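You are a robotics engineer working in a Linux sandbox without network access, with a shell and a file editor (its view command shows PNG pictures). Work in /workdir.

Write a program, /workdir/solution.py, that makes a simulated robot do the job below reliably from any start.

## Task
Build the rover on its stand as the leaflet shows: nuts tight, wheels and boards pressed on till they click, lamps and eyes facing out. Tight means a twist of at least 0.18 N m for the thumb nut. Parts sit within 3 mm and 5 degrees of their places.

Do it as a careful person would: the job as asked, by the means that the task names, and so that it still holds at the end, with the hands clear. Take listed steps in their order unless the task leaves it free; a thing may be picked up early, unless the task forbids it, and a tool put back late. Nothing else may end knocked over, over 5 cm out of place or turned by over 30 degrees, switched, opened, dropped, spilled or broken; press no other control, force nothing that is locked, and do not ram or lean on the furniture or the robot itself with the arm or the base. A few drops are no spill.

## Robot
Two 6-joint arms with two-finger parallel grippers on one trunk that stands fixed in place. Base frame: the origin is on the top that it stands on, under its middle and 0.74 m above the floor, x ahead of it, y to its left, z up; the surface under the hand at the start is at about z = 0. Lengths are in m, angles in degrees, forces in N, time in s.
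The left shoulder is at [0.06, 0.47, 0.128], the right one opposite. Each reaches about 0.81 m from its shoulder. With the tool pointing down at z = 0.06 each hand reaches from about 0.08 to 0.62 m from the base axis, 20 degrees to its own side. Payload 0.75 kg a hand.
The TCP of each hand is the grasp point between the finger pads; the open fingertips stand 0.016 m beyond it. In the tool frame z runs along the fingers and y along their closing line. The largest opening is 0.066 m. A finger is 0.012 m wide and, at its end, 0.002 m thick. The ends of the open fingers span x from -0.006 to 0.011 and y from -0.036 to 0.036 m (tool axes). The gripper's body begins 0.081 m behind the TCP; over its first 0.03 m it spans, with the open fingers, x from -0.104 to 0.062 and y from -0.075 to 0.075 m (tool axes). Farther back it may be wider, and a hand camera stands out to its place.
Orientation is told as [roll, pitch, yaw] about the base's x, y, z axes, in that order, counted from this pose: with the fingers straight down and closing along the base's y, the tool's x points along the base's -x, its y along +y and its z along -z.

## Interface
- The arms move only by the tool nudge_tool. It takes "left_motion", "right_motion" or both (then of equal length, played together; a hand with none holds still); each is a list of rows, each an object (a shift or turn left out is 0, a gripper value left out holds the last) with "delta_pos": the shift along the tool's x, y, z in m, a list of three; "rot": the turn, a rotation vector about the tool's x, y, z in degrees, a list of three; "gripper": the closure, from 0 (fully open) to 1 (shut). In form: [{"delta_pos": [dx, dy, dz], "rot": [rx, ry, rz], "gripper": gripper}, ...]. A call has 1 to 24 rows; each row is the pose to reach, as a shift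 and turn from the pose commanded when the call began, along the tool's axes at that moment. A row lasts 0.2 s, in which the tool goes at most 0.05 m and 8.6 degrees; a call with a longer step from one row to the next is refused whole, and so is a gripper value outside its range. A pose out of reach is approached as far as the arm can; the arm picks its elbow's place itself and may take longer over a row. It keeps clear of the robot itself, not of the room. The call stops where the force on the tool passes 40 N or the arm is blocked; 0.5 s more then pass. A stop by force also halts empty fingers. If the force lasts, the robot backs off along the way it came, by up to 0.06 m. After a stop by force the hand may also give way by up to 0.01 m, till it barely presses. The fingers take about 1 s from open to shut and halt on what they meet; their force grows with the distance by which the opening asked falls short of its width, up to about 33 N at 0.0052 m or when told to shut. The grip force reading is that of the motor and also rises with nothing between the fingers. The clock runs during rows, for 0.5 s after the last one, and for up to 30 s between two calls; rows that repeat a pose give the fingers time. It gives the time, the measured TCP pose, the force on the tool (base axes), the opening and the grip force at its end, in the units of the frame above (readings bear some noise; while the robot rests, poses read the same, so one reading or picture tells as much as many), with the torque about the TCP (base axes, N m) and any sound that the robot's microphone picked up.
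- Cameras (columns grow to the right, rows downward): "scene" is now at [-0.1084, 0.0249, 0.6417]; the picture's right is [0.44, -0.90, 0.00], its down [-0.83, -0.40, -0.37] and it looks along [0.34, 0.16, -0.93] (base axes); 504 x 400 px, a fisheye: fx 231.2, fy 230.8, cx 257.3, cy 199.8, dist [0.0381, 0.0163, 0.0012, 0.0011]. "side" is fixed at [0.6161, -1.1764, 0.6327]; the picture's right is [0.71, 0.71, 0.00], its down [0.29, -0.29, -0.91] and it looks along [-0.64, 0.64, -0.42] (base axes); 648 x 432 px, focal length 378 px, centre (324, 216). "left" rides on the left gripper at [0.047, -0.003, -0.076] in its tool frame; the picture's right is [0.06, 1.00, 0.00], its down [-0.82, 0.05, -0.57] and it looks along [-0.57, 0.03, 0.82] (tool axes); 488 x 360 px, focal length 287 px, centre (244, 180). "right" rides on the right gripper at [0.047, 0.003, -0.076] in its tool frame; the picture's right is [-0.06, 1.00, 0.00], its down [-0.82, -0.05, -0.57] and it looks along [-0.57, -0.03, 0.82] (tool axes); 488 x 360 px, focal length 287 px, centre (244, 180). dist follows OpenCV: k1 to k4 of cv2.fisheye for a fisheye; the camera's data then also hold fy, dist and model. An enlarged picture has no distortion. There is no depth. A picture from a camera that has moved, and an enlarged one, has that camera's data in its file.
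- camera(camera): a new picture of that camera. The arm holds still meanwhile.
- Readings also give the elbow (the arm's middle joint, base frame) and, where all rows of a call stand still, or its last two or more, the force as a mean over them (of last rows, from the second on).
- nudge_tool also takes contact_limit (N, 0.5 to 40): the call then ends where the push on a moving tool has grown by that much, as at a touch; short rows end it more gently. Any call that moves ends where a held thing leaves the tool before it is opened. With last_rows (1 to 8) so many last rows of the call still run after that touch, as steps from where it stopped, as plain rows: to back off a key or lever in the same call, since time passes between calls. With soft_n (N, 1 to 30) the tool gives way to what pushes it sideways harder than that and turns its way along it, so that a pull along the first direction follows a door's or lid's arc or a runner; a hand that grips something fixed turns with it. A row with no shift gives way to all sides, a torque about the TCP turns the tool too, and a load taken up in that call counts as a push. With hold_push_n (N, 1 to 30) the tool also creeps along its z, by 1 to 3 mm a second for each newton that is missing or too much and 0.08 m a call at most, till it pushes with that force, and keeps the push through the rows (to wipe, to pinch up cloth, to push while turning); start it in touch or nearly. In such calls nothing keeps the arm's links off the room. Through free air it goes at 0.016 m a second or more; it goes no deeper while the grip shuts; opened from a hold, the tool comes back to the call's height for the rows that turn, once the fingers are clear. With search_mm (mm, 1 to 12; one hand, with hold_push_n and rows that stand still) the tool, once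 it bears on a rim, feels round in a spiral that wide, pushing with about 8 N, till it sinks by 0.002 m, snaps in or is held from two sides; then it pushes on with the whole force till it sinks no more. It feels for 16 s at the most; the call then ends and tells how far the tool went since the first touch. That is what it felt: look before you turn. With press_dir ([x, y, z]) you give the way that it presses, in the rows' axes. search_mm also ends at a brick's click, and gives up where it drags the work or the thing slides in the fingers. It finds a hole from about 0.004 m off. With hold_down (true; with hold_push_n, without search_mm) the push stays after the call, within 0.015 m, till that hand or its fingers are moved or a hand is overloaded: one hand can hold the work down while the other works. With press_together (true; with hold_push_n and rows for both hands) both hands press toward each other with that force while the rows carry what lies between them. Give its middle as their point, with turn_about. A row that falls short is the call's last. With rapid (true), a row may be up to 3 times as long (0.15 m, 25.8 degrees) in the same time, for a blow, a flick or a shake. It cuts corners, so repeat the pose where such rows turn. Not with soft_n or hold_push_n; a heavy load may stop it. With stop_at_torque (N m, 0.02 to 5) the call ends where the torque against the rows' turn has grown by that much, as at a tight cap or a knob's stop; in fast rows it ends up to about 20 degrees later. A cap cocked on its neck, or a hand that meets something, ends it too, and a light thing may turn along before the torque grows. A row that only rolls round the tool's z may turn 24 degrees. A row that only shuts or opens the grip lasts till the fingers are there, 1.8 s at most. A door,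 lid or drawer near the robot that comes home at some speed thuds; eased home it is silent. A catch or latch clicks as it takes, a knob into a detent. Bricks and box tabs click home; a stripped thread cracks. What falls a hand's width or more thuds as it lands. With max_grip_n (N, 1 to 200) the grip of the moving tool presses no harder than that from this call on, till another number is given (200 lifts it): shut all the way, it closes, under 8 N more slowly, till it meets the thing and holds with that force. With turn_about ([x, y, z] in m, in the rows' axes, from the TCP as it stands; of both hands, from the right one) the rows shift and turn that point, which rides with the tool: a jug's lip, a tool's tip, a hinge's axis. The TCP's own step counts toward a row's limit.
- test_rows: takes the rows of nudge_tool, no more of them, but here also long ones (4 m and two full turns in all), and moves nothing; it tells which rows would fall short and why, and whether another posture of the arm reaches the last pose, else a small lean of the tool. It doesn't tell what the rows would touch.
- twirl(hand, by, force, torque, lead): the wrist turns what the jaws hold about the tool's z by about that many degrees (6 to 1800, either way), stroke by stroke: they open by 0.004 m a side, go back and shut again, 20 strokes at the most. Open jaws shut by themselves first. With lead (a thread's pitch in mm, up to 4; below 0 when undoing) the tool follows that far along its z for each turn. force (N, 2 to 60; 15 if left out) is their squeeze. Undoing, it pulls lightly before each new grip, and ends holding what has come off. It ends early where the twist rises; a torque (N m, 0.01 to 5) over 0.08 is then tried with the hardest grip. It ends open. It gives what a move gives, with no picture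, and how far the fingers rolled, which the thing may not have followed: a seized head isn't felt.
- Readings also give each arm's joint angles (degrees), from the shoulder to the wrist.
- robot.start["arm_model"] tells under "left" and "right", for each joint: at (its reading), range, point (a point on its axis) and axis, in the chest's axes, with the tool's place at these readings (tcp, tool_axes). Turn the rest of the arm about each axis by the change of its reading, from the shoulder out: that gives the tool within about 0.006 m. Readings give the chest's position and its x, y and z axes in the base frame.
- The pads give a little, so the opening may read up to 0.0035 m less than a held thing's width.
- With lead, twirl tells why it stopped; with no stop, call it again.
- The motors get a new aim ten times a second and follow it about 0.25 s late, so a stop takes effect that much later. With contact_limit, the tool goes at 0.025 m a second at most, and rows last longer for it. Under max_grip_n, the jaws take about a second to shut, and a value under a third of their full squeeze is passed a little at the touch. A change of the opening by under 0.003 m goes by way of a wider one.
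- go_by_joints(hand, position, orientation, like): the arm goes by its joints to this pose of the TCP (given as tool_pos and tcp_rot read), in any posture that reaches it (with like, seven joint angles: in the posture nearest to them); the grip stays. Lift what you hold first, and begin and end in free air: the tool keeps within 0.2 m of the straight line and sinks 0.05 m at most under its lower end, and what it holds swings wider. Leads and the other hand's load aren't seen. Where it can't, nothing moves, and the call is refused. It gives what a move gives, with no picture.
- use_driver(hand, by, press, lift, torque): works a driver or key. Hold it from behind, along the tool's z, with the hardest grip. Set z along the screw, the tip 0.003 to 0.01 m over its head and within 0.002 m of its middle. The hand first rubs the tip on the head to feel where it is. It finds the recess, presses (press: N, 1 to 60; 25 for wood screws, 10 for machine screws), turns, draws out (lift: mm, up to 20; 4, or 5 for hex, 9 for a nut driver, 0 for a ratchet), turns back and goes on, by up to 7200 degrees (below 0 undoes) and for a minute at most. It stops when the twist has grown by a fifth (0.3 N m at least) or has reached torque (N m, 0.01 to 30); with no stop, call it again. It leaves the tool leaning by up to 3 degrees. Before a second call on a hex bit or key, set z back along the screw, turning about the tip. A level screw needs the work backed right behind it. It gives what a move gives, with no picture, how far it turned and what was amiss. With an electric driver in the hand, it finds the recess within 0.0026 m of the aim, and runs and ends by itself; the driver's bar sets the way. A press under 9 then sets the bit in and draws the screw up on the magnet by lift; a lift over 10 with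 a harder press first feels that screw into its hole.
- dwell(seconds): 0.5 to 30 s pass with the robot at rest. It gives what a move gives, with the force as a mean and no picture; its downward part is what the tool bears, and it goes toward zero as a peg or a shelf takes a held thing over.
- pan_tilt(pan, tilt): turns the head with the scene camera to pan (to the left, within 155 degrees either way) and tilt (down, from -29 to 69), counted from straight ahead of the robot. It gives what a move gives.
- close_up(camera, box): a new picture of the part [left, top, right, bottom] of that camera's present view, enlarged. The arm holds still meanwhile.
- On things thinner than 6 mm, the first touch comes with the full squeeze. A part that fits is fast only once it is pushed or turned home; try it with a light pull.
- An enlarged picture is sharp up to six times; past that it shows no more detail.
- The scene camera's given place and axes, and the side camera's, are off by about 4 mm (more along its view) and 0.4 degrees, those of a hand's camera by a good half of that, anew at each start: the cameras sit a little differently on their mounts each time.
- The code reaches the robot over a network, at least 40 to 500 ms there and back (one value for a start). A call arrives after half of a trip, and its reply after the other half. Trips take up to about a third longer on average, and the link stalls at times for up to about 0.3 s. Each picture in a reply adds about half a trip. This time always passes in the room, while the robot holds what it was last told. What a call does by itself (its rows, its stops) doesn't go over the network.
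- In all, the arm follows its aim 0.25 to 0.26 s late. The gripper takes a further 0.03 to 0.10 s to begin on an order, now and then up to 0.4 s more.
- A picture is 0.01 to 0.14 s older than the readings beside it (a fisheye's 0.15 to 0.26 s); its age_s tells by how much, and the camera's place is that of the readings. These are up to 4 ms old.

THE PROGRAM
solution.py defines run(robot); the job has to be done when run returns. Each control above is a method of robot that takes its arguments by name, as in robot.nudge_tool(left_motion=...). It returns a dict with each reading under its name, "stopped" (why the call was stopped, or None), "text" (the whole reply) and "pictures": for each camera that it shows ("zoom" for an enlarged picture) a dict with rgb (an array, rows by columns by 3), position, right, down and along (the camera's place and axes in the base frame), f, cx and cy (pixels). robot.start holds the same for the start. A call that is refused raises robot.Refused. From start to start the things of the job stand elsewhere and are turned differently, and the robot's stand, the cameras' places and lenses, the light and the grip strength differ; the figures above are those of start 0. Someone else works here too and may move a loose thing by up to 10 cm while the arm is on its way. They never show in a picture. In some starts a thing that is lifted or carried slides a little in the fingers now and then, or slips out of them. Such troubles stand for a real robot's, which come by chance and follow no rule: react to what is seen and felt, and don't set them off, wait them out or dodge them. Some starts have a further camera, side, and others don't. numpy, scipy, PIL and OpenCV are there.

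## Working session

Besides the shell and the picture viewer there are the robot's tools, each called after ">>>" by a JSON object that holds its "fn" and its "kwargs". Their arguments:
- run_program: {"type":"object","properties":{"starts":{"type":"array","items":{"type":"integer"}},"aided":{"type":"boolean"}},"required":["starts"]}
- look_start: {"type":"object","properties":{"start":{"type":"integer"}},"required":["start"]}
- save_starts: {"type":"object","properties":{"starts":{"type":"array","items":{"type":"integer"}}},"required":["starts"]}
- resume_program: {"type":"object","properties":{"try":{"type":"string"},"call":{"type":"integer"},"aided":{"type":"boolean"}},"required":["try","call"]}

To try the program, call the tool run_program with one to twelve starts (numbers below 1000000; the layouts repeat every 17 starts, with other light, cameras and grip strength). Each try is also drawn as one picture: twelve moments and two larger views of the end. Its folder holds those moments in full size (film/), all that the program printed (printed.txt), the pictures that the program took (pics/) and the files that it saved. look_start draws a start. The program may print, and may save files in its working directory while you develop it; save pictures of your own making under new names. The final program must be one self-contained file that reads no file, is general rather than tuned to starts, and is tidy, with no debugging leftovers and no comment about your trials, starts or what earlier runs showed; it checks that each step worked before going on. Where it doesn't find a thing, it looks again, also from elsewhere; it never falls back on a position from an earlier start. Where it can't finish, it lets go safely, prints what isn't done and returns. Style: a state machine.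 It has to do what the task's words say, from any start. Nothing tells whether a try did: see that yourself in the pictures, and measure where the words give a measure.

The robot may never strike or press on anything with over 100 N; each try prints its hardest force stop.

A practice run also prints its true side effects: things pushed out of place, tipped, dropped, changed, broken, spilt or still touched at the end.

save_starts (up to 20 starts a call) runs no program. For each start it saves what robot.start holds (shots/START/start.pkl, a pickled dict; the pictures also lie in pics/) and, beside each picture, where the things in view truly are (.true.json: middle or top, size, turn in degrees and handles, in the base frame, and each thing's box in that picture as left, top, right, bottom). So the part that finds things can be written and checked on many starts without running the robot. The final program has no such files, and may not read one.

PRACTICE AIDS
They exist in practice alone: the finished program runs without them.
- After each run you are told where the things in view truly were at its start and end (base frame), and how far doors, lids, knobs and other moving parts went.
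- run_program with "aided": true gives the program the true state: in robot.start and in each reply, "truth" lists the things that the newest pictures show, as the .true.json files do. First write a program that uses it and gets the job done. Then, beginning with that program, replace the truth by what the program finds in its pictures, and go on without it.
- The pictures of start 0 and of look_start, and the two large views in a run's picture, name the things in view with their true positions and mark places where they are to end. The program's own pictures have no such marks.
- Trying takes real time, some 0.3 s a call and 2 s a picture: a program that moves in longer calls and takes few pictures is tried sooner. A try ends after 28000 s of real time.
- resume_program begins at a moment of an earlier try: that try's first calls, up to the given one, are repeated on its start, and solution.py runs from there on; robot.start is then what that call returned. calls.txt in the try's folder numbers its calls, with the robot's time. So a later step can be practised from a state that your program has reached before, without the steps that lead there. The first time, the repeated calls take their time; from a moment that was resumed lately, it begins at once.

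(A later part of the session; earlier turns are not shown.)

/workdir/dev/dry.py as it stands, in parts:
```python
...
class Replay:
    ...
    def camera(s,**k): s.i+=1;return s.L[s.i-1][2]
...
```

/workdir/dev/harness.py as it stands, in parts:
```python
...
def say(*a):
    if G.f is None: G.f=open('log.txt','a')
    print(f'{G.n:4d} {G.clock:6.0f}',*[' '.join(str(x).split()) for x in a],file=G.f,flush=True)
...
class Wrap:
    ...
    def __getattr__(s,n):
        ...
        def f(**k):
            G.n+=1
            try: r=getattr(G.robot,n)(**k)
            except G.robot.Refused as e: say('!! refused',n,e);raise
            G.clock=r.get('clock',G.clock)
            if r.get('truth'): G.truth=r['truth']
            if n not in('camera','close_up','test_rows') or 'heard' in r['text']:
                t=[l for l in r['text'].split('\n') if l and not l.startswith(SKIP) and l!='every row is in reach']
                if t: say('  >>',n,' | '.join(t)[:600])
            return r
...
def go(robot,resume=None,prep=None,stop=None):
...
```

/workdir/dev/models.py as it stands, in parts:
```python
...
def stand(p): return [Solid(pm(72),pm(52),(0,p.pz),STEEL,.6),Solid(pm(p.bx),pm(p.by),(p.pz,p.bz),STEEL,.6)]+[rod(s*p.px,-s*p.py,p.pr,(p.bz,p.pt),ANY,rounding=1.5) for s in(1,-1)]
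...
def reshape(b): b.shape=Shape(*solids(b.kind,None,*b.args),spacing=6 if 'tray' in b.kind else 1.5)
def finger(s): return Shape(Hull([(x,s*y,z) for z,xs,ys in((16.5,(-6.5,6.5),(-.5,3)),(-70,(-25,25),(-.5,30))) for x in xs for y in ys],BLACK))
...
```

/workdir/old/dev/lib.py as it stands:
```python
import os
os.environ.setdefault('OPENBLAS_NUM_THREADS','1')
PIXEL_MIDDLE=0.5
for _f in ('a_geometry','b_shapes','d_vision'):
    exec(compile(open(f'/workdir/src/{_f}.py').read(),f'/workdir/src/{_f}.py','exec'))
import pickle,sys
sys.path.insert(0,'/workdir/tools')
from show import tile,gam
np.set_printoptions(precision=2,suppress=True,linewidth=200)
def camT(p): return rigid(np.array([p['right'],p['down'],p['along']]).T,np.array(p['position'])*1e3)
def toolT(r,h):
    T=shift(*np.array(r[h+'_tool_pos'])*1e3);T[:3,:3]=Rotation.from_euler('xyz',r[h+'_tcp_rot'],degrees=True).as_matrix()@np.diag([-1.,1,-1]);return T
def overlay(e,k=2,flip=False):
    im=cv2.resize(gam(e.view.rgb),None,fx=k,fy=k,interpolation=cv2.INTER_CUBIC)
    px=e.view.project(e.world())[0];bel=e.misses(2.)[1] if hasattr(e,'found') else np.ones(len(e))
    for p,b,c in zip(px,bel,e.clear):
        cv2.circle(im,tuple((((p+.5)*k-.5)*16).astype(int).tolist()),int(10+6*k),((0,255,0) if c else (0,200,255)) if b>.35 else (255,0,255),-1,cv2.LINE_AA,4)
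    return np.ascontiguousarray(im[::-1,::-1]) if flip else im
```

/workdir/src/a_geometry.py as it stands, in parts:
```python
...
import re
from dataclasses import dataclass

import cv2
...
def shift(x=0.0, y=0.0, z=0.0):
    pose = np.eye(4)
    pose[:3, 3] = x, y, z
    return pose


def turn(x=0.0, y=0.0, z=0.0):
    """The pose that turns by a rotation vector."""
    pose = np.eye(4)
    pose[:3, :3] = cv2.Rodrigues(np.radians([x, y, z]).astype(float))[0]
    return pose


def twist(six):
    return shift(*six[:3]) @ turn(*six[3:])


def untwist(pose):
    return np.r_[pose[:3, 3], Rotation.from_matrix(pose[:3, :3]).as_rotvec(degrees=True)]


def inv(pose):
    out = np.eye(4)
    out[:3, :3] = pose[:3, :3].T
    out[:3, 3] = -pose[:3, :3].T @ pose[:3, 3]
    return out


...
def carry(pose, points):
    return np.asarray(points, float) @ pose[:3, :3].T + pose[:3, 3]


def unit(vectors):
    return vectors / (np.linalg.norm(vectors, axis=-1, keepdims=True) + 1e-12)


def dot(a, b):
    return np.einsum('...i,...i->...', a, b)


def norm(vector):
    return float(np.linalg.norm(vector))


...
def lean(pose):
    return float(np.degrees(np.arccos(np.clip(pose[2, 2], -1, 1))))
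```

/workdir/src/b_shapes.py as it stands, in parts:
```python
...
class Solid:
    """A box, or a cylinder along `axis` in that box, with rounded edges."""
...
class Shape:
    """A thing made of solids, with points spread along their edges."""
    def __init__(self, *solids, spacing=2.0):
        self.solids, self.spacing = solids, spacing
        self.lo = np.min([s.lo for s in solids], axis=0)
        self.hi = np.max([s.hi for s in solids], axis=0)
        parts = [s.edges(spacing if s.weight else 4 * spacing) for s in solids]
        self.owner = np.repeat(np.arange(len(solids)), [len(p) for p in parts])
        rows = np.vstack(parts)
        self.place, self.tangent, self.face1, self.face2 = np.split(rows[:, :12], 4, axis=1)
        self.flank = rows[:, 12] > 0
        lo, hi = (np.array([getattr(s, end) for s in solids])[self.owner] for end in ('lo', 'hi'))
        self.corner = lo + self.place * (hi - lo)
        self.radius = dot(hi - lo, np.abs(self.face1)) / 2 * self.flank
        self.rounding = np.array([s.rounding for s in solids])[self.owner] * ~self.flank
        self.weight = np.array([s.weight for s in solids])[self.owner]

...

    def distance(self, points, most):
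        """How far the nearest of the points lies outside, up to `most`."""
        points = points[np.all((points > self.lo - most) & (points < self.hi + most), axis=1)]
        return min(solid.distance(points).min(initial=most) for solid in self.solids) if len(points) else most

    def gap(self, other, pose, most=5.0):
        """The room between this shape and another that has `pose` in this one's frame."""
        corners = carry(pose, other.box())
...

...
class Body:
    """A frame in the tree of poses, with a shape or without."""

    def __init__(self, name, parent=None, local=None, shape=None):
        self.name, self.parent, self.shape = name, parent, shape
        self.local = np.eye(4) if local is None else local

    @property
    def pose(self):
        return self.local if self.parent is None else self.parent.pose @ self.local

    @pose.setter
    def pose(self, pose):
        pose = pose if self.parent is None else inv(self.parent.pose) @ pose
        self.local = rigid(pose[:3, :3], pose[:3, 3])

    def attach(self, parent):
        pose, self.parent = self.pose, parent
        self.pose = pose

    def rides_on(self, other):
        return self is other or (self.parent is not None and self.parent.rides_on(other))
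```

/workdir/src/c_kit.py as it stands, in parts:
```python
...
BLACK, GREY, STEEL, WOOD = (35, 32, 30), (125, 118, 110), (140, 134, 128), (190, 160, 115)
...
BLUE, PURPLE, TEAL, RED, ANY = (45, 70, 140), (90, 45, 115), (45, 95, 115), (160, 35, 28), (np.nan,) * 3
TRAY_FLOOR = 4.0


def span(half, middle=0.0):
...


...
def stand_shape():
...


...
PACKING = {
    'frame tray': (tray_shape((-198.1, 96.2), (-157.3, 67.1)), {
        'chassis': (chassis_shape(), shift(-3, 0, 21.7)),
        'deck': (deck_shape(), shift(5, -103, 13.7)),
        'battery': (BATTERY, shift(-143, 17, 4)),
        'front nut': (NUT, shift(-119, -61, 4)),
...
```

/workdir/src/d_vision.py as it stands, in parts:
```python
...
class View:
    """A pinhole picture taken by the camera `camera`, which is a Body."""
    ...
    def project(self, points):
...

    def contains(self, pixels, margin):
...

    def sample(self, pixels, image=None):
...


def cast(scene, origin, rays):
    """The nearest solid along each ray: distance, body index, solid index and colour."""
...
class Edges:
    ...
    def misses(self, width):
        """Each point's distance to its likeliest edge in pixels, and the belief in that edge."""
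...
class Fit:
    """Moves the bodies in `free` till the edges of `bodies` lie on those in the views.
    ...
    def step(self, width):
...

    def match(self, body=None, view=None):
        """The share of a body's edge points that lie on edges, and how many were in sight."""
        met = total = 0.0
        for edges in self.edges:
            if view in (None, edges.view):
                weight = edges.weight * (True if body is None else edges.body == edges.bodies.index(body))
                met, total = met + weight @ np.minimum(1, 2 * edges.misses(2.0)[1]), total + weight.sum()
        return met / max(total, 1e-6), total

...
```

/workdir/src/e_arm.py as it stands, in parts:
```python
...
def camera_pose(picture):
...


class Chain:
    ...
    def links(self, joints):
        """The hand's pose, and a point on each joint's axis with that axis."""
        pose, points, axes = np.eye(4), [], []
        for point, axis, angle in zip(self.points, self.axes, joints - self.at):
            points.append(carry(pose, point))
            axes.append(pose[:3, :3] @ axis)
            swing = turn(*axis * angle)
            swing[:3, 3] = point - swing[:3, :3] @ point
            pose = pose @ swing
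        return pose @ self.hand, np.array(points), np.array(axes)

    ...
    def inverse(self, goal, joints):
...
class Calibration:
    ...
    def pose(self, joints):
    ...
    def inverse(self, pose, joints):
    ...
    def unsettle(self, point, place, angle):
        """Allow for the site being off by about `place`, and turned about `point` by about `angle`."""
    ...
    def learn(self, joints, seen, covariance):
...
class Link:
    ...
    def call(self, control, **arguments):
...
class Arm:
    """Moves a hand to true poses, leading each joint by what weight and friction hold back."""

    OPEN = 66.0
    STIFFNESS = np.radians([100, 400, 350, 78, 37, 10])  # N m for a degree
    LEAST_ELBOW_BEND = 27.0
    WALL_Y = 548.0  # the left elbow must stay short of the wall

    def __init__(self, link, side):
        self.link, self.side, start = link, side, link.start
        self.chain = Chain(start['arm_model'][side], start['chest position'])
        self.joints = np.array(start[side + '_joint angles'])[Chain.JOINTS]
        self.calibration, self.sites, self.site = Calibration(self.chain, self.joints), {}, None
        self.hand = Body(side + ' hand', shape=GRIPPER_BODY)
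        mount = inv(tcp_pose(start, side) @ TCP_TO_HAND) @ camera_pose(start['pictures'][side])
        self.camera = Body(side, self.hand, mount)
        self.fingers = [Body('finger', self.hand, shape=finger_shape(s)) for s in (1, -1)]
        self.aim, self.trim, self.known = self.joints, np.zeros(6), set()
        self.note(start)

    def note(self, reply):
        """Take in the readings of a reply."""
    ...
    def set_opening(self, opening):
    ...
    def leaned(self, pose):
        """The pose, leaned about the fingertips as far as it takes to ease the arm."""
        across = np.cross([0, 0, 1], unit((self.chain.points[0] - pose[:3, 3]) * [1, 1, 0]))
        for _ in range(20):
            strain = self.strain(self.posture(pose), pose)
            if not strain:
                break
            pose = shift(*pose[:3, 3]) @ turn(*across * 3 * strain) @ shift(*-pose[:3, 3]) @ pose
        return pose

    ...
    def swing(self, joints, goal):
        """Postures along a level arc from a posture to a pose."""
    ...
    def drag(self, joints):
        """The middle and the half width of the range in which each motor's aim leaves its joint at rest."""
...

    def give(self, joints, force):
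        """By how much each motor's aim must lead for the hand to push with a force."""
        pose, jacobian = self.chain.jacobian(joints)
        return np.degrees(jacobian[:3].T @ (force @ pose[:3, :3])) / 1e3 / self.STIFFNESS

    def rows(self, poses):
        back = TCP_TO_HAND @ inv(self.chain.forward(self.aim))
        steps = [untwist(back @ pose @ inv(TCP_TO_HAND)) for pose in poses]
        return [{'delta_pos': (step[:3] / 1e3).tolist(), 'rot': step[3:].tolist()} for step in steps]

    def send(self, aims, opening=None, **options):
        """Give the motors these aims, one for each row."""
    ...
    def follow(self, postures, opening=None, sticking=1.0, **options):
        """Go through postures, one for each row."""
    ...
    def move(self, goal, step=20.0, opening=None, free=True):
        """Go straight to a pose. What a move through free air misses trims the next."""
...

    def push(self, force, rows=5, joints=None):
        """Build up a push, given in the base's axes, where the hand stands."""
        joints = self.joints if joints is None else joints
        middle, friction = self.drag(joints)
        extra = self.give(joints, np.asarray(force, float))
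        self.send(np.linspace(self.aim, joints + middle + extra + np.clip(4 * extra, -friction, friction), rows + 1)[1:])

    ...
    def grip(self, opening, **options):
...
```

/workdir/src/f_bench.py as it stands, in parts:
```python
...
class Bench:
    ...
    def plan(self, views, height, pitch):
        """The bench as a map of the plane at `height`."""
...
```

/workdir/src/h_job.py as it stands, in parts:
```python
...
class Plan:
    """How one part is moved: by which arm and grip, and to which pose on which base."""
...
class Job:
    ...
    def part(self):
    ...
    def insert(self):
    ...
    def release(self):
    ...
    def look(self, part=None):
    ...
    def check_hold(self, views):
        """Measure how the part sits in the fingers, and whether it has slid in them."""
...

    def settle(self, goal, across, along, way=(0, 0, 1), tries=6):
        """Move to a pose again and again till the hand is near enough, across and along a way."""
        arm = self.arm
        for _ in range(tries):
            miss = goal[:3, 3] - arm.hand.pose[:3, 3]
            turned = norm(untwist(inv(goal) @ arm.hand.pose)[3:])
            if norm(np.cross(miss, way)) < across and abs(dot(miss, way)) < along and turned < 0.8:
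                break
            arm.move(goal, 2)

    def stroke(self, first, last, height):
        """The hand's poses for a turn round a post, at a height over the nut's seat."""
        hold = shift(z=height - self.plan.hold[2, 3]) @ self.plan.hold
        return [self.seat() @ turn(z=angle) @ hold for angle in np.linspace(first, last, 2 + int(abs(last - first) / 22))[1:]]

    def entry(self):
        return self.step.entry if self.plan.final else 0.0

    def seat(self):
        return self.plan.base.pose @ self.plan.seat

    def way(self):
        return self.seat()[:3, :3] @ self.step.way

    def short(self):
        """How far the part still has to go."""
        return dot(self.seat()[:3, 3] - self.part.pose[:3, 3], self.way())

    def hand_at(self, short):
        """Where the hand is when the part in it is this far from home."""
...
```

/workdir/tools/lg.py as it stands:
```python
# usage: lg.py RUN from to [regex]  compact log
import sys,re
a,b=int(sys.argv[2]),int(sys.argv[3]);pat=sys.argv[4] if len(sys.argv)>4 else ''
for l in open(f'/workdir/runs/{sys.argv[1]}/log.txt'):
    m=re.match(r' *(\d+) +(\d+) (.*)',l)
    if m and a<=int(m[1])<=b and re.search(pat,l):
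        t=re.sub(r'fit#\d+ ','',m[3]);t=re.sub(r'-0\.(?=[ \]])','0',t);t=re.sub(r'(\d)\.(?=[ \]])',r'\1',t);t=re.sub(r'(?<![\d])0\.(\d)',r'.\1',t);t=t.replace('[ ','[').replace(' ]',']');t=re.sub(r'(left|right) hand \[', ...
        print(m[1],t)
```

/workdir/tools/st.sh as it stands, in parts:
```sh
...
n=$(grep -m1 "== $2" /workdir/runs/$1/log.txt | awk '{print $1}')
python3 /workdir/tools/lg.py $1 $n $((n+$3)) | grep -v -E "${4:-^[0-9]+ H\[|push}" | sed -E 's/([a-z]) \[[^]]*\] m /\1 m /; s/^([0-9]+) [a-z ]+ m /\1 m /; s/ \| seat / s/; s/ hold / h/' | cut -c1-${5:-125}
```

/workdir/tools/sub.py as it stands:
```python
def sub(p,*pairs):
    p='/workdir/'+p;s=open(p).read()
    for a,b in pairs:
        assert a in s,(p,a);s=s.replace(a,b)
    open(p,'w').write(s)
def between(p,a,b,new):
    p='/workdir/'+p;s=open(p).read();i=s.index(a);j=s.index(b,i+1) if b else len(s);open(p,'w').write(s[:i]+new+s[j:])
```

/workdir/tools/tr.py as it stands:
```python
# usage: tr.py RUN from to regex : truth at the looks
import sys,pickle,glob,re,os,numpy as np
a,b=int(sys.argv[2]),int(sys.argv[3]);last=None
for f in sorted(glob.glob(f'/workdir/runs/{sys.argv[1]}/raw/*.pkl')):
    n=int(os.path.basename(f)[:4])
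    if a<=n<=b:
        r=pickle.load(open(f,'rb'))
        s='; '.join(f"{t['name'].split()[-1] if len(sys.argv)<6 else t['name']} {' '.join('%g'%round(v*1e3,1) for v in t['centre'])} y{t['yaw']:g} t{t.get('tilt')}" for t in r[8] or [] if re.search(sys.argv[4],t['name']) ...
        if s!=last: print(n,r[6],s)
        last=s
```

```bash
cd /workdir && python3 - <<'E'
import sys;sys.path.insert(0,'tools')
from sub import *
sub('src/e_arm.py',("    def push(self",'''    def wiggle(self, goal, way, radius):
        """Circle round a pose, across a way, and end in its middle."""
        first = unit(np.cross(way, [0.3, 0.5, 0.8]))
        postures = [self.joints]
        for row in range(1, 23):
            out = np.cos(row) * first + np.sin(row) * np.cross(way, first)
            postures.append(self.calibration.inverse(shift(*radius * np.sin(np.pi * row / 22) * out) @ goal, postures[-1]))
        self.follow(postures[1:])

    def push(self'''))
E
cat > solution.py <<'E'
import sys,os
sys.path.insert(0,'/workdir/dev')
import harness
from lib import *
def prep(J):
    a=J.arm;say=harness.say
    say('wiggle green');a.wiggle(J.hand_at(-4),J.way(),1.2);J.check_hold(J.look(J.part))
    J.release()
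    say('regrip');J.todo.insert(0,next(s for s in LEAFLET if s.part=='computer'));g=J.step.grips[0];J.plan=Plan(a,g,g.pose(),J.bench.parts['deck'],J.step.seat,True)
    goal=J.seat()@J.plan.hold;J.look();J.settle(shift(z=16)@goal,.7,3);a.move(goal,3);J.settle(goal,.7,.7);a.grip(0);J.part.attach(a.hand);J.held=J.part.local
    for b in(4,9,-7,4,9): a.move(J.hand_at(-b),1.5,free=False);J.look()
    say('wiggle');a.wiggle(J.hand_at(-5),J.way(),1.2);J.look()
    raise SystemError
def run(robot): harness.go(robot,resume='/workdir/runs/017_start6/ck/0594.pkl',prep=prep)
E
```

```text
(no output)
```

>>> {"fn": "resume_program", "kwargs": {"try": "017_start6", "call": 594, "aided": true}}

```text
start 6: the program ran to its end; ended at 747 s after 29 calls; force stops 0; side effects: kit computer is still touched; kit driver is still touched; picture: runs/020_start6/film.png
truly, at the start (base frame, m): build stand middle [0.159, 0.02, 0.02], turned -71.0 degrees; rover chassis middle [0.193, 0.276, 0.04], turned -88.0 degrees; battery pack middle [0.049, 0.287, 0.019], turned -88.0 degrees; rover deck middle [0.195, 0.173, 0.019], turned -88.0 degrees; range finder middle [0.057, -0.309, 0.018], turned -99.0 degrees; drive motor middle [0.222, -0.283, 0.015], turned -9.0 degrees; deck spacer middle [0.028, 0.209, 0.021], turned -88.0 degrees; light bar middle [0.026, -0.202, 0.013], turned 171.0 degrees; drive motor middle [0.232, -0.222, 0.015], turned -9.0 degrees; deck spacer middle [0.03, 0.157, 0.021], turned -88.0 degrees; light bar middle [0.011, -0.291, 0.013], turned 171.0 degrees; drive wheel middle [0.121, -0.336, 0.034], turned -9.0 degrees; drive wheel middle [0.209, -0.352, 0.034], turned -9.0 degrees; thumb nut middle [0.076, 0.21, 0.011], turned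 -88.0 degrees; thumb nut middle [0.078, 0.159, 0.011], turned -88.0 degrees; computer module middle [0.146, -0.198, 0.012], turned -99.0 degrees
truly, at the end (base frame, m): build stand middle [0.159, 0.02, 0.02], turned -71.0 degrees; rover chassis middle [0.161, 0.021, 0.049], turned -71.0 degrees; rover deck middle [0.152, 0.018, 0.074], turned -71.0 degrees; range finder middle [0.057, -0.309, 0.018], turned -99.0 degrees; drive motor middle [0.156, 0.058, 0.045], turned 18.0 degrees; light bar middle [0.026, -0.203, 0.013], turned 171.0 degrees; drive motor middle [0.179, -0.011, 0.045], turned 19.0 degrees; light bar middle [0.011, -0.291, 0.013], turned 171.0 degrees; drive wheel middle [0.13, 0.067, 0.045], turned 18.0 degrees; drive wheel middle [0.164, -0.033, 0.045], turned 19.0 degrees; thumb nut middle [0.108, 0.003, 0.079], turned -85.0 degrees; thumb nut middle [0.21, 0.038, 0.079], turned -105.0 degrees; computer module middle [0.158, 0.02, 0.08], turned -71.0 degrees; driver shield middle [0.158, 0.02, 0.091], turned -71.0 degrees; tilt module middle [0.078, -0.183, 0.01], turned -99.0 degrees; radio module middle [0.069, -0.238, 0.01], turned -99.0 degrees
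FAILED press computer SystemError()
real 79 left 7
```

```bash
cd /workdir; python3 tools/lg.py 020_start6 0 999 | grep -v "H\[" | cut -c1-130; python3 tools/tr.py 020_start6 0 999 'computer|deck$'
```

```text
594 wiggle green
597 green board [.2 0 -.1 0 -.1 0] m .78/360 | seat [-.3 .6 .3 .7 .2 -.3] hold [.5 0 .4 0 0 0]
597 green board [.3 0 -.4 0 -.6 0] m .80/360 | seat [-.1 .6 0 .7 -.4 -.3] hold [.6 0 .1 0 -.5 0]
598 push [0 0 0] went [.2 .2 .2 0 -.1 0] F [-1 0 0]
599 grip 36.6 -> 36.4 .1 went [-.5 .4 0 .1 .2 0]
600 mv z105 [-.3 -.1 -1.3 -.1 .1 .1] F [0 3 -5]
601 regrip
603 mv z93 [.6 -1.5 -1.2 -.2 -.1 -.1] F [0 -7 0]
604 mv z93 [.8 -.4 .1 -.1 0 -.1] F [-2 -11 -2]
605 mv z93 [.8 -.4 .2 -.1 0 -.1] F [0 2 1]
606 mv z93 [-.2 .1 -1.2 0 .1 -.1] F [0 4 -2]
607 mv z77 [.2 0 .5 0 .1 -.1] F [0 1 4]
608 >> nudge_tool heard: snap
608 grip 0 -> 29.4 26.9 went [-.3 -.3 -.3 -.2 -.1 .1]
609 mv z73 [-.1 .1 4.1 0 -.1 .3] F [2 3 14]
611 mv z68 [-.3 .3 9.3 .4 -.3 .2] F [0 1 18]
613 mv z84 [-.6 .1 -4.8 .1 0 .2] F [-1 -9 -6]
615 >> nudge_tool heard: pop
615 mv z73 [-.5 .4 3.5 .1 0 .1] F [0 4 13]
617 mv z68 [-.4 .5 8.8 .4 -.2 .2] F [0 0 17]
618 wiggle
619 >> nudge_tool heard: snap
620 !! SystemError()
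597 press deck 152 18 73 y-71 t0; module 158 20 80 y-71 t0
614 press deck 152 18 75 y-71 t0; module 158 20 82 y-71 t0
616 press deck 152 18 73 y-71 t0; module 158 20 80 y-71 t0
620 press deck 152 18 74 y-71 t0; module 158 20 80 y-71 t0
```

```bash
cd /workdir
python3 - <<'E'
import sys;sys.path.insert(0,'tools')
from sub import *
sub('src/b_shapes.py',("""        self.hi = np.max([s.hi for s in solids], axis=0)
""","""        self.hi = np.max([s.hi for s in solids], axis=0)
        self.middle, self.size = (self.lo + self.hi) / 2, norm(self.hi - self.lo)
"""),("    def distance(self, points, most):",'''    def resting_poses(self):
        """The ways to lie on level ground with the middle over the origin, upright first."""
        planes, poses = ConvexHull(self.corner - self.middle).equations, []
        for down in np.array([[0, 0, -1], [0, 0, 1], [1, 0, 0], [-1, 0, 0], [0, 1, 0], [0, -1, 0]]):
            for _ in range(4):
                *down, depth = planes[np.argmin(planes[:, :3] @ down / planes[:, 3])]
            tilt = Rotation.align_vectors([[0, 0, -1]], [down])[0].as_rotvec(degrees=True)
            poses.append(shift(z=-depth) @ turn(*tilt) @ shift(*-self.middle))
        return poses

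    def distance(self, points, most):'''),
("    def attach(self, parent):",'''    @property
    def middle(self):
        return carry(self.pose, self.shape.middle)

    @property
    def corners(self):
        return carry(self.pose, self.shape.box())

    def attach(self, parent):'''))
sub('src/a_geometry.py',("def twist(six):",'''def pivot(point, rotation):
    """The pose that turns by a rotation vector about a point."""
    return shift(*point) @ turn(*rotation) @ shift(*-np.asarray(point))


def twist(six):'''))
sub('src/e_arm.py',("pose = shift(*pose[:3, 3]) @ turn(*across * 3 * strain) @ shift(*-pose[:3, 3]) @ pose","pose = pivot(pose[:3, 3], across * 3 * strain) @ pose"),
("        self.fingers = [","        self.pads = Body('pads', self.hand)  # what a held part rides on\n        self.fingers = ["),
("""            pose = pose @ swing
""","""            pose = pose @ pivot(point, axis * angle)
"""),("""            swing = turn(*axis * angle)
            swing[:3, 3] = point - swing[:3, :3] @ point
""",""))
between('src/e_arm.py',"    def give(self","    def rows(",'')
sub('src/e_arm.py',("    STIFFNESS = np.radians([100, 400, 350, 78, 37, 10])  # N m for a degree\n",""))
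between('src/e_arm.py',"    def push(self",None,'''    def settle(self, goal, across, along, way=(0, 0, 1), tries=6):
        """Move to a pose again and again till the hand is near enough, across and along a way."""
        for _ in range(tries):
            miss = goal[:3, 3] - self.hand.pose[:3, 3]
            turned = norm(untwist(inv(goal) @ self.hand.pose)[3:])
            if norm(np.cross(miss, way)) < across and abs(dot(miss, way)) < along and turned < 0.8:
                break
            self.move(goal, 2)

    def relax(self):
        """Take off any push."""
        self.send(np.linspace(self.aim, self.joints + self.drag(self.joints)[0], 3)[1:])

    def grip(self, opening, **options):
        self.send([self.aim] * 2, opening, **options)

    def roll(self, wrist, opening, **options):
        """Set the opening, then turn the last joint alone to an angle."""
        aims = np.linspace(self.aim, np.r_[self.aim[:5], wrist], 2 + int(abs(wrist - self.aim[5]) / 23))
        self.send(aims, opening, rapid=True, **options)

    def can_roll(self, wrist):
        rows = [{'rot': [0, 0, float(self.aim[5] - angle)]} for angle in np.linspace(self.aim[5], wrist, 7)[1:]]
        return 'fall short' not in self.link.call('test_rows', **{self.side + '_motion': rows})['text']

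    def twist(self):
        """The torque that the last joint bears beyond its friction, from its motor and from its lag, in N m."""
        return (self.reply[self.side + '_wrist_torque'][2] + 0.125 * (self.joints - self.aim)[5]) / 2 - 0.06
''')
E
cat > src/f_bench.py <<'E'


# ---------------------------------------------------------------- the bench

FLAT = np.array([1, 1, 0, 0, 0, 1.0])  # the ways in which a resting thing can move


def fisheye_pixel(picture, point):
    x, y, z = carry(inv(camera_pose(picture)), point)
    angle = np.arctan2(np.hypot(x, y), z)
    radius = angle * (1 + picture['dist'] @ angle ** np.array([2, 4, 6, 8])) / np.hypot(x, y)
    return np.array([picture['cx'] + picture['f'] * radius * x, picture['cy'] + picture['fy'] * radius * y])


def grid(x, y, z, pitch):
    xs, ys = np.meshgrid(np.arange(*x, float(pitch)), np.arange(*y, float(pitch)), indexing='ij')
    return np.stack([xs, ys, np.full_like(xs, z)], axis=-1)


def grown(mask, by):
    return cv2.dilate(mask.astype(np.uint8), np.ones((2 * by + 1,) * 2, np.uint8)) > 0


def tints(image):
    """Brightness and two colour differences, which count for more."""
    return image.astype(np.float32) @ np.array([[0.33, 1, 0.75], [0.33, -1, 0.75], [0.33, 0, -1.5]], np.float32)


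class Chart:
    """Pictures taken from one place, drawn as a map of a level plane."""

    def __init__(self, views, x, y, height, pitch):
        self.eye, self.height, self.pitch = views[0].camera.pose[:3, 3], height, pitch
        self.points = grid(x, y, height, pitch)
        self.image, best = np.zeros(self.points.shape) + WOOD, np.full(self.points.shape[:2], np.inf)
        for view in views:
            pixels = view.project(self.points)[0]
            off_centre = np.abs(pixels - view.centre).max(-1)
            better = view.contains(pixels, 0) & (off_centre < best)
            blurred = cv2.GaussianBlur(view.smooth, (0, 0), 0.4 * pitch)
            self.image[better], best[better] = view.sample(pixels, blurred)[better], off_centre[better]

    def paint(self, bodies, points):
        """Which points of the plane the bodies cover, and with what colour."""
        _, which, _, colour = cast(bodies, self.eye, unit(points.reshape(-1, 3) - self.eye))
        return (which >= 0).reshape(points.shape[:2]), np.nan_to_num(colour, nan=120).reshape(points.shape)

    def blank(self, bodies):
        """Paint things that are already found out of the map."""
        inside = grown(self.paint(bodies, self.points)[0], 2)
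        ring = grown(inside, 4) & ~inside
        if ring.any():
            self.image[inside] = np.median(self.image[ring], axis=0)

    def match(self, bodies, ground):
        """How much the bodies look like the map at best, and the shift that takes them there."""
        corners = np.vstack([body.corners for body in bodies]) - self.eye
        corners = self.eye + corners * (self.height - self.eye[2]) / corners[:, 2:]
        points = grid(*zip(corners.min(0)[:2] - 4 * self.pitch, corners.max(0)[:2] + 4 * self.pitch), self.height, self.pitch)
        points = points[:len(self.points), :self.points.shape[1]]
        covered, colour = self.paint(bodies, points)
        portrait = cv2.GaussianBlur(tints(np.where(covered[..., None], colour, ground)), (0, 0), 0.7)
        score = cv2.matchTemplate(tints(self.image), portrait, cv2.TM_CCOEFF_NORMED, mask=grown(covered, 3).astype(np.uint8))
        score = np.where(score < 1, score, 0)
        return score.max(), shift(*self.points[np.unravel_index(score.argmax(), score.shape)] - points[0, 0])


class Bench:
    """What stands where, as the cameras tell it."""

    AREA = (-140, 420), (-520, 520)

    def __init__(self, link, arms):
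        self.link, self.arms = link, arms
        self.table = Body('table', shape=Shape(Solid((-200, 600), (-600, 600), (-200, 0), WOOD, weight=0), spacing=50))
        self.head = Body('scene')
        self.stand = Body('stand', shape=stand_shape())
        self.trays, self.parts = [], {}
        for name, (shape, parts) in PACKING.items():
            self.trays.append(Body(name, shape=shape))
            self.parts.update({key: Body(key, self.trays[-1], place, form) for key, (form, place) in parts.items()})
        self.sites = [*self.trays, self.stand]
        self.things = [*self.sites, *self.parts.values()]

    def group(self, base):
        return [thing for thing in self.things if thing.rides_on(base)]

    def site_of(self, thing):
        return next(site for site in self.sites if thing.rides_on(site))

    def site_near(self, point):
        return min(self.sites, key=lambda site: site.shape.distance(carry(inv(site.pose), [point]), 1e3))

    def scene(self, but=None):
        fingers = [finger for arm in self.arms for finger in arm.fingers]
        return [thing for thing in (self.table, *self.things, *fingers) if thing is not but]

    # From the head

    def overview(self, points=((120, 270, 0), (120, 0, 0), (120, -270, 0))):
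        """Enlarged pictures from the head around points, and the head's pose as it is told."""
        wide = self.link.call('camera', camera='scene')['pictures']['scene']
        views = []
        for point in points:
            middle = np.clip(fisheye_pixel(wide, point), 66, np.array(wide['rgb'].shape[1::-1]) - 66)
            box = [int(v) for v in (*(middle - 66), *(middle + 66))]
            picture = self.link.call('close_up', camera='scene', box=box)['pictures']['zoom']
            views.append(View(picture, Body('zoom', self.head, inv(camera_pose(wide)) @ camera_pose(picture))))
        return views, camera_pose(wide)

    def sweep(self, site, chart, most):
        """Shift a site, and turn it by up to `most`, to where it looks most like the map."""
        for angles in np.arange(-most, most, 9), np.arange(-6, 7, 2):
            first, tried = site.pose, []
            for angle in angles:
                site.pose = first @ turn(z=angle)
                score, move = chart.match(self.group(site), WOOD)
                tried.append((score, move @ site.pose))
            site.pose = max(tried, key=itemgetter(0))[1]

    def survey(self):
        """Find both trays and the stand. Tells whether all three are sure."""
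        views, self.head.pose = self.overview()
        chart = Chart(views, *self.AREA, 8, 4)
        for site in self.sites:
            site.pose = shift(*np.mean(self.AREA, axis=1))
            self.sweep(site, chart, 90 if site is self.stand else 180)
            chart.blank(self.group(site))
            Fit(views, self.group(site), [self.table, *self.group(site)], {site: FLAT * 5}, (8, 4))
        free = {self.head: [4, 4, 6, 0.4, 0.4, 0.4], **{site: FLAT * 50 for site in self.sites}}
        fit = Fit(views, self.things, [self.table, *self.things], free, (5, 3))
        return all(fit.match(self.group(site))[0] > 0.45 for site in self.sites)

    def refind(self, site):
        """Find a tray or the stand anew. Tells whether it is sure."""
        views = self.overview()[0]
        chart, before = Chart(views, *self.AREA, 8, 4), site.pose
        for other in self.sites:
            if other is not site:
                chart.blank(self.group(other))
        self.sweep(site, chart, 45)
        fit = self.locate(self.overview([site.middle])[0], self.group(site), site, FLAT * 5,
                          [np.eye(4), inv(site.pose) @ before], 10)
        if fit.match()[0] < 0.45:
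            site.pose = before
            return False
        for arm in self.arms:
            if site in arm.sites:
                arm.sites[site].unsettle(site.pose[:3, 3], 3, 1)
        return True

    # From a hand

    def views(self, arm, part=None):
        """A picture from a hand's camera, and an enlarged one of a small part."""
        wide = self.link.call('camera', camera=arm.side)['pictures'][arm.side]
        views = [View(wide, arm.camera)]
        if part is not None and part.shape.size < LARGE:
            size = 2 * views[0].centre + 1
            half = size / (5.2 if part.shape.size < 45 else 3.8)
            middle = np.clip(views[0].project(part.middle)[0], half, size - half)
            box = [int(v) for v in (*(middle - half), *(middle + half))]
            picture = self.link.call('close_up', camera=arm.side, box=box)['pictures']['zoom']
            views.append(View(picture, Body('zoom', arm.camera, inv(camera_pose(wide)) @ camera_pose(picture))))
        return views

    def locate(self, views, bodies, mover, doubt, guesses=(np.eye(4),), slide=0):
        """Fit `mover` from each guess in turn till one is good, and keep the best."""
        first, scene, tried = mover.local, self.scene(), []
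        for guess in guesses:
            mover.local = first @ guess
            fit = Fit(views[:1], bodies, scene, {mover: doubt}, (12, 6, 4) if slide > 20 else (6, 4), slide)
            tried.append((fit.match()[0], mover.local))
            if tried[-1][0] > 0.72:
                break
        mover.local = max(tried, key=itemgetter(0))[1]
        return Fit(views, bodies, scene, {mover: doubt}, (5, 3))

    def locate_part(self, views, part, doubt, slide=0, mover=None):
        """Correct where a part is. Gives the share of its edges that were met."""
        return self.locate(views, [part], mover or part, doubt, slide=slide).match()[0]

    def locate_either(self, views, part, mover, usual, unusual):
        """Fit a part within the usual doubt, unless the unusual one does much better."""
        first, tried = mover.local, []
        for doubt, slide, handicap in (usual, 8, 0), (unusual, 22, 0.1):
            mover.local = first
            share = self.locate_part(views, part, doubt, slide, mover)
            tried.append((share - handicap, share, mover.local))
        _, share, mover.local = max(tried, key=itemgetter(0))
        return share

    def locate_hand(self, arm, views, but=None):
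        """Correct where a hand is from what its camera sees of its site. Tells whether the
        site looks as it should, leaving one part out."""
        doubt = 1.3 * arm.calibration.doubt(arm.joints) + [0.3, 0.3, 0.1, 0.03, 0.03, 0.1]
        guesses = [twist(doubt * [0, 0, up, 0, 0, about]) for up in (0, 0.6, -0.6) for about in (0, 0.8, -0.8)]
        sure, group = doubt[:3].max() < 1.5, self.group(arm.site)
        fit = self.locate(views, group, arm.hand, doubt, guesses[:1] if sure else guesses,
                          0 if sure else np.clip(4 * doubt[:3].max(), 10, 50))
        share, seen = fit.match([thing for thing in group if thing is not but])
        good = max(share, fit.match()[0]) > 0.5
        if good:
            arm.calibration.learn(arm.joints, arm.hand.pose, 2 * fit.covariance)
        arm.note(arm.reply)
        return good or seen < 40

    def locate_camera(self, arm):
        """Correct how a camera sits on its hand from the open fingers. Tells whether they were seen."""
        arm.set_opening(Arm.OPEN + 0.15)
        views = self.views(arm, Body('gap', arm.hand, shape=Shape(Solid(span(5), span(Arm.OPEN / 2), span(5), ANY))))
        Fit(views[:1], arm.fingers, arm.fingers, {arm.camera: [3, 3, 3, 0.01, 0.01, 0.2]}, (14, 8, 4), slide=20)
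        return Fit(views, arm.fingers, arm.fingers, {arm.camera: [3, 3, 3, 0.05, 0.05, 0.2]}, (6, 4, 3)).match()[0] > 0.6

    # Lost parts

    def candidates(self, part, views, centre, radius, pitch):
        """Scored poses in which a part may lie within a radius of a point, the likeliest first."""
        reach = radius + 0.75 * part.shape.size
        chart = Chart(views, span(reach, centre[0]), span(reach, centre[1]), centre[2], pitch)
        others = [thing for thing in (self.table, *self.things) if thing is not part]
        for other in self.parts.values():
            if other is not part and (not other.rides_on(self.stand) or other.shape.size == part.shape.size):
                chart.blank([other])
        found = []
        for rest in part.shape.resting_poses():
            rough = []
            for angle, ground in product(range(0, 360, 12), (GREY, WOOD)):
                part.pose = turn(z=angle) @ rest
                part.pose = shift(*centre - part.middle) @ part.pose
                score, move = chart.match([part], ground)
                rough.append((score, move @ part.pose))
            for score, pose in distinct(rough, part.shape, 12, 50)[:5]:
                part.pose = pose
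                ray = unit(part.middle - chart.eye)
                ground = chart.eye[2] + ray[2] * min(cast(others, chart.eye, ray[None])[0][0], -chart.eye[2] / ray[2])
                part.pose = shift(*ray * (ground + carry(rest, part.shape.middle)[2] - part.middle[2]) / ray[2]) @ pose
                pivot_body = Body('middle', local=shift(*part.middle))
                part.attach(pivot_body)
                share = self.locate_either(views, part, pivot_body, [4, 4, 0.7, 1, 1, 8], [4, 4, 5, 12, 12, 8])
                part.attach(None)
                found.append((share * np.sqrt(max(score, 0)) + 0.03 * (lean(rest) < 30), part.pose))
        return distinct(found, part.shape, 20, 360)

    # Room

    def room(self, arm, pose, opening, but):
        """The room that a hand would have at a pose, leaving out a part and what rides on it."""
        pieces = [(arm.hand.shape, pose)]
        pieces += [(finger.shape, pose @ shift(y=s * opening / 2)) for finger, s in zip(arm.fingers, (1, -1))]
        return min(thing.shape.gap(shape, inv(thing.pose) @ place)
                   for thing in (self.table, *self.things) if not thing.rides_on(but) for shape, place in pieces)

    def is_free(self, part, pose):
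        """Whether a part could be set down at a pose."""
        return all(thing.shape.gap(part.shape, inv(thing.pose) @ shift(z=3) @ pose) > 2.5
                   for thing in self.things if thing is not part)

    def travel_height(self, arm, goal):
        """How high the fingertips must go to pass over all things on the way to a pose."""
        way = np.linspace(arm.hand.pose[:2, 3], goal[:2, 3], 12)
        top, hang = 0.0, 0.0
        for thing in (arm.hand, *self.things):
            corners = thing.corners
            if thing.rides_on(arm.hand):
                there = carry(goal @ inv(arm.hand.pose), corners)
                below = max(arm.hand.pose[2, 3] - corners[:, 2].min(), goal[2, 3] - there[:, 2].min())
                hang = max(hang, below + 0.1 * thing.shape.size)
            elif np.linalg.norm(way[:, None] - corners[:, :2], axis=-1).min() < 110:
                top = max(top, corners[:, 2].max())
        return top + hang + 20


def distinct(scored, shape, apart, turned):
    """Scored poses of a shape, best first, without those that are much like a better one."""
    kept = []
    for score, pose in sorted(scored, key=itemgetter(0), reverse=True):
        if all(norm(carry(pose - other, shape.middle)) > apart or norm(untwist(inv(other) @ pose)[3:]) > turned
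               for _, other in kept):
            kept.append((score, pose))
    return kept
E
python3 - <<'E'
import sys;sys.path.insert(0,'/workdir/tools')
from sub import *
sub('src/a_geometry.py',("from dataclasses import dataclass\n","from dataclasses import dataclass, replace\nfrom itertools import product\nfrom operator import itemgetter\n"))
sub('src/c_kit.py',("TRAY_FLOOR = 4.0\n","TRAY_FLOOR = 4.0\nLARGE = 120.0  # a part of this size fills a hand's picture\n"))
between('src/d_vision.py',"    def match(self",None,'''    def match(self, bodies=None):
        """The share of the bodies' edge points that lie on edges, and how many were in sight."""
        met = total = 0.0
        for edges in self.edges:
            weight = edges.weight * np.array([bodies is None or body in bodies for body in edges.bodies])[edges.body]
            met, total = met + weight @ np.minimum(1, 2 * edges.misses(2.0)[1]), total + weight.sum()
        return met / max(total, 1e-6), total
''')
E
```

```text
(no output)
```

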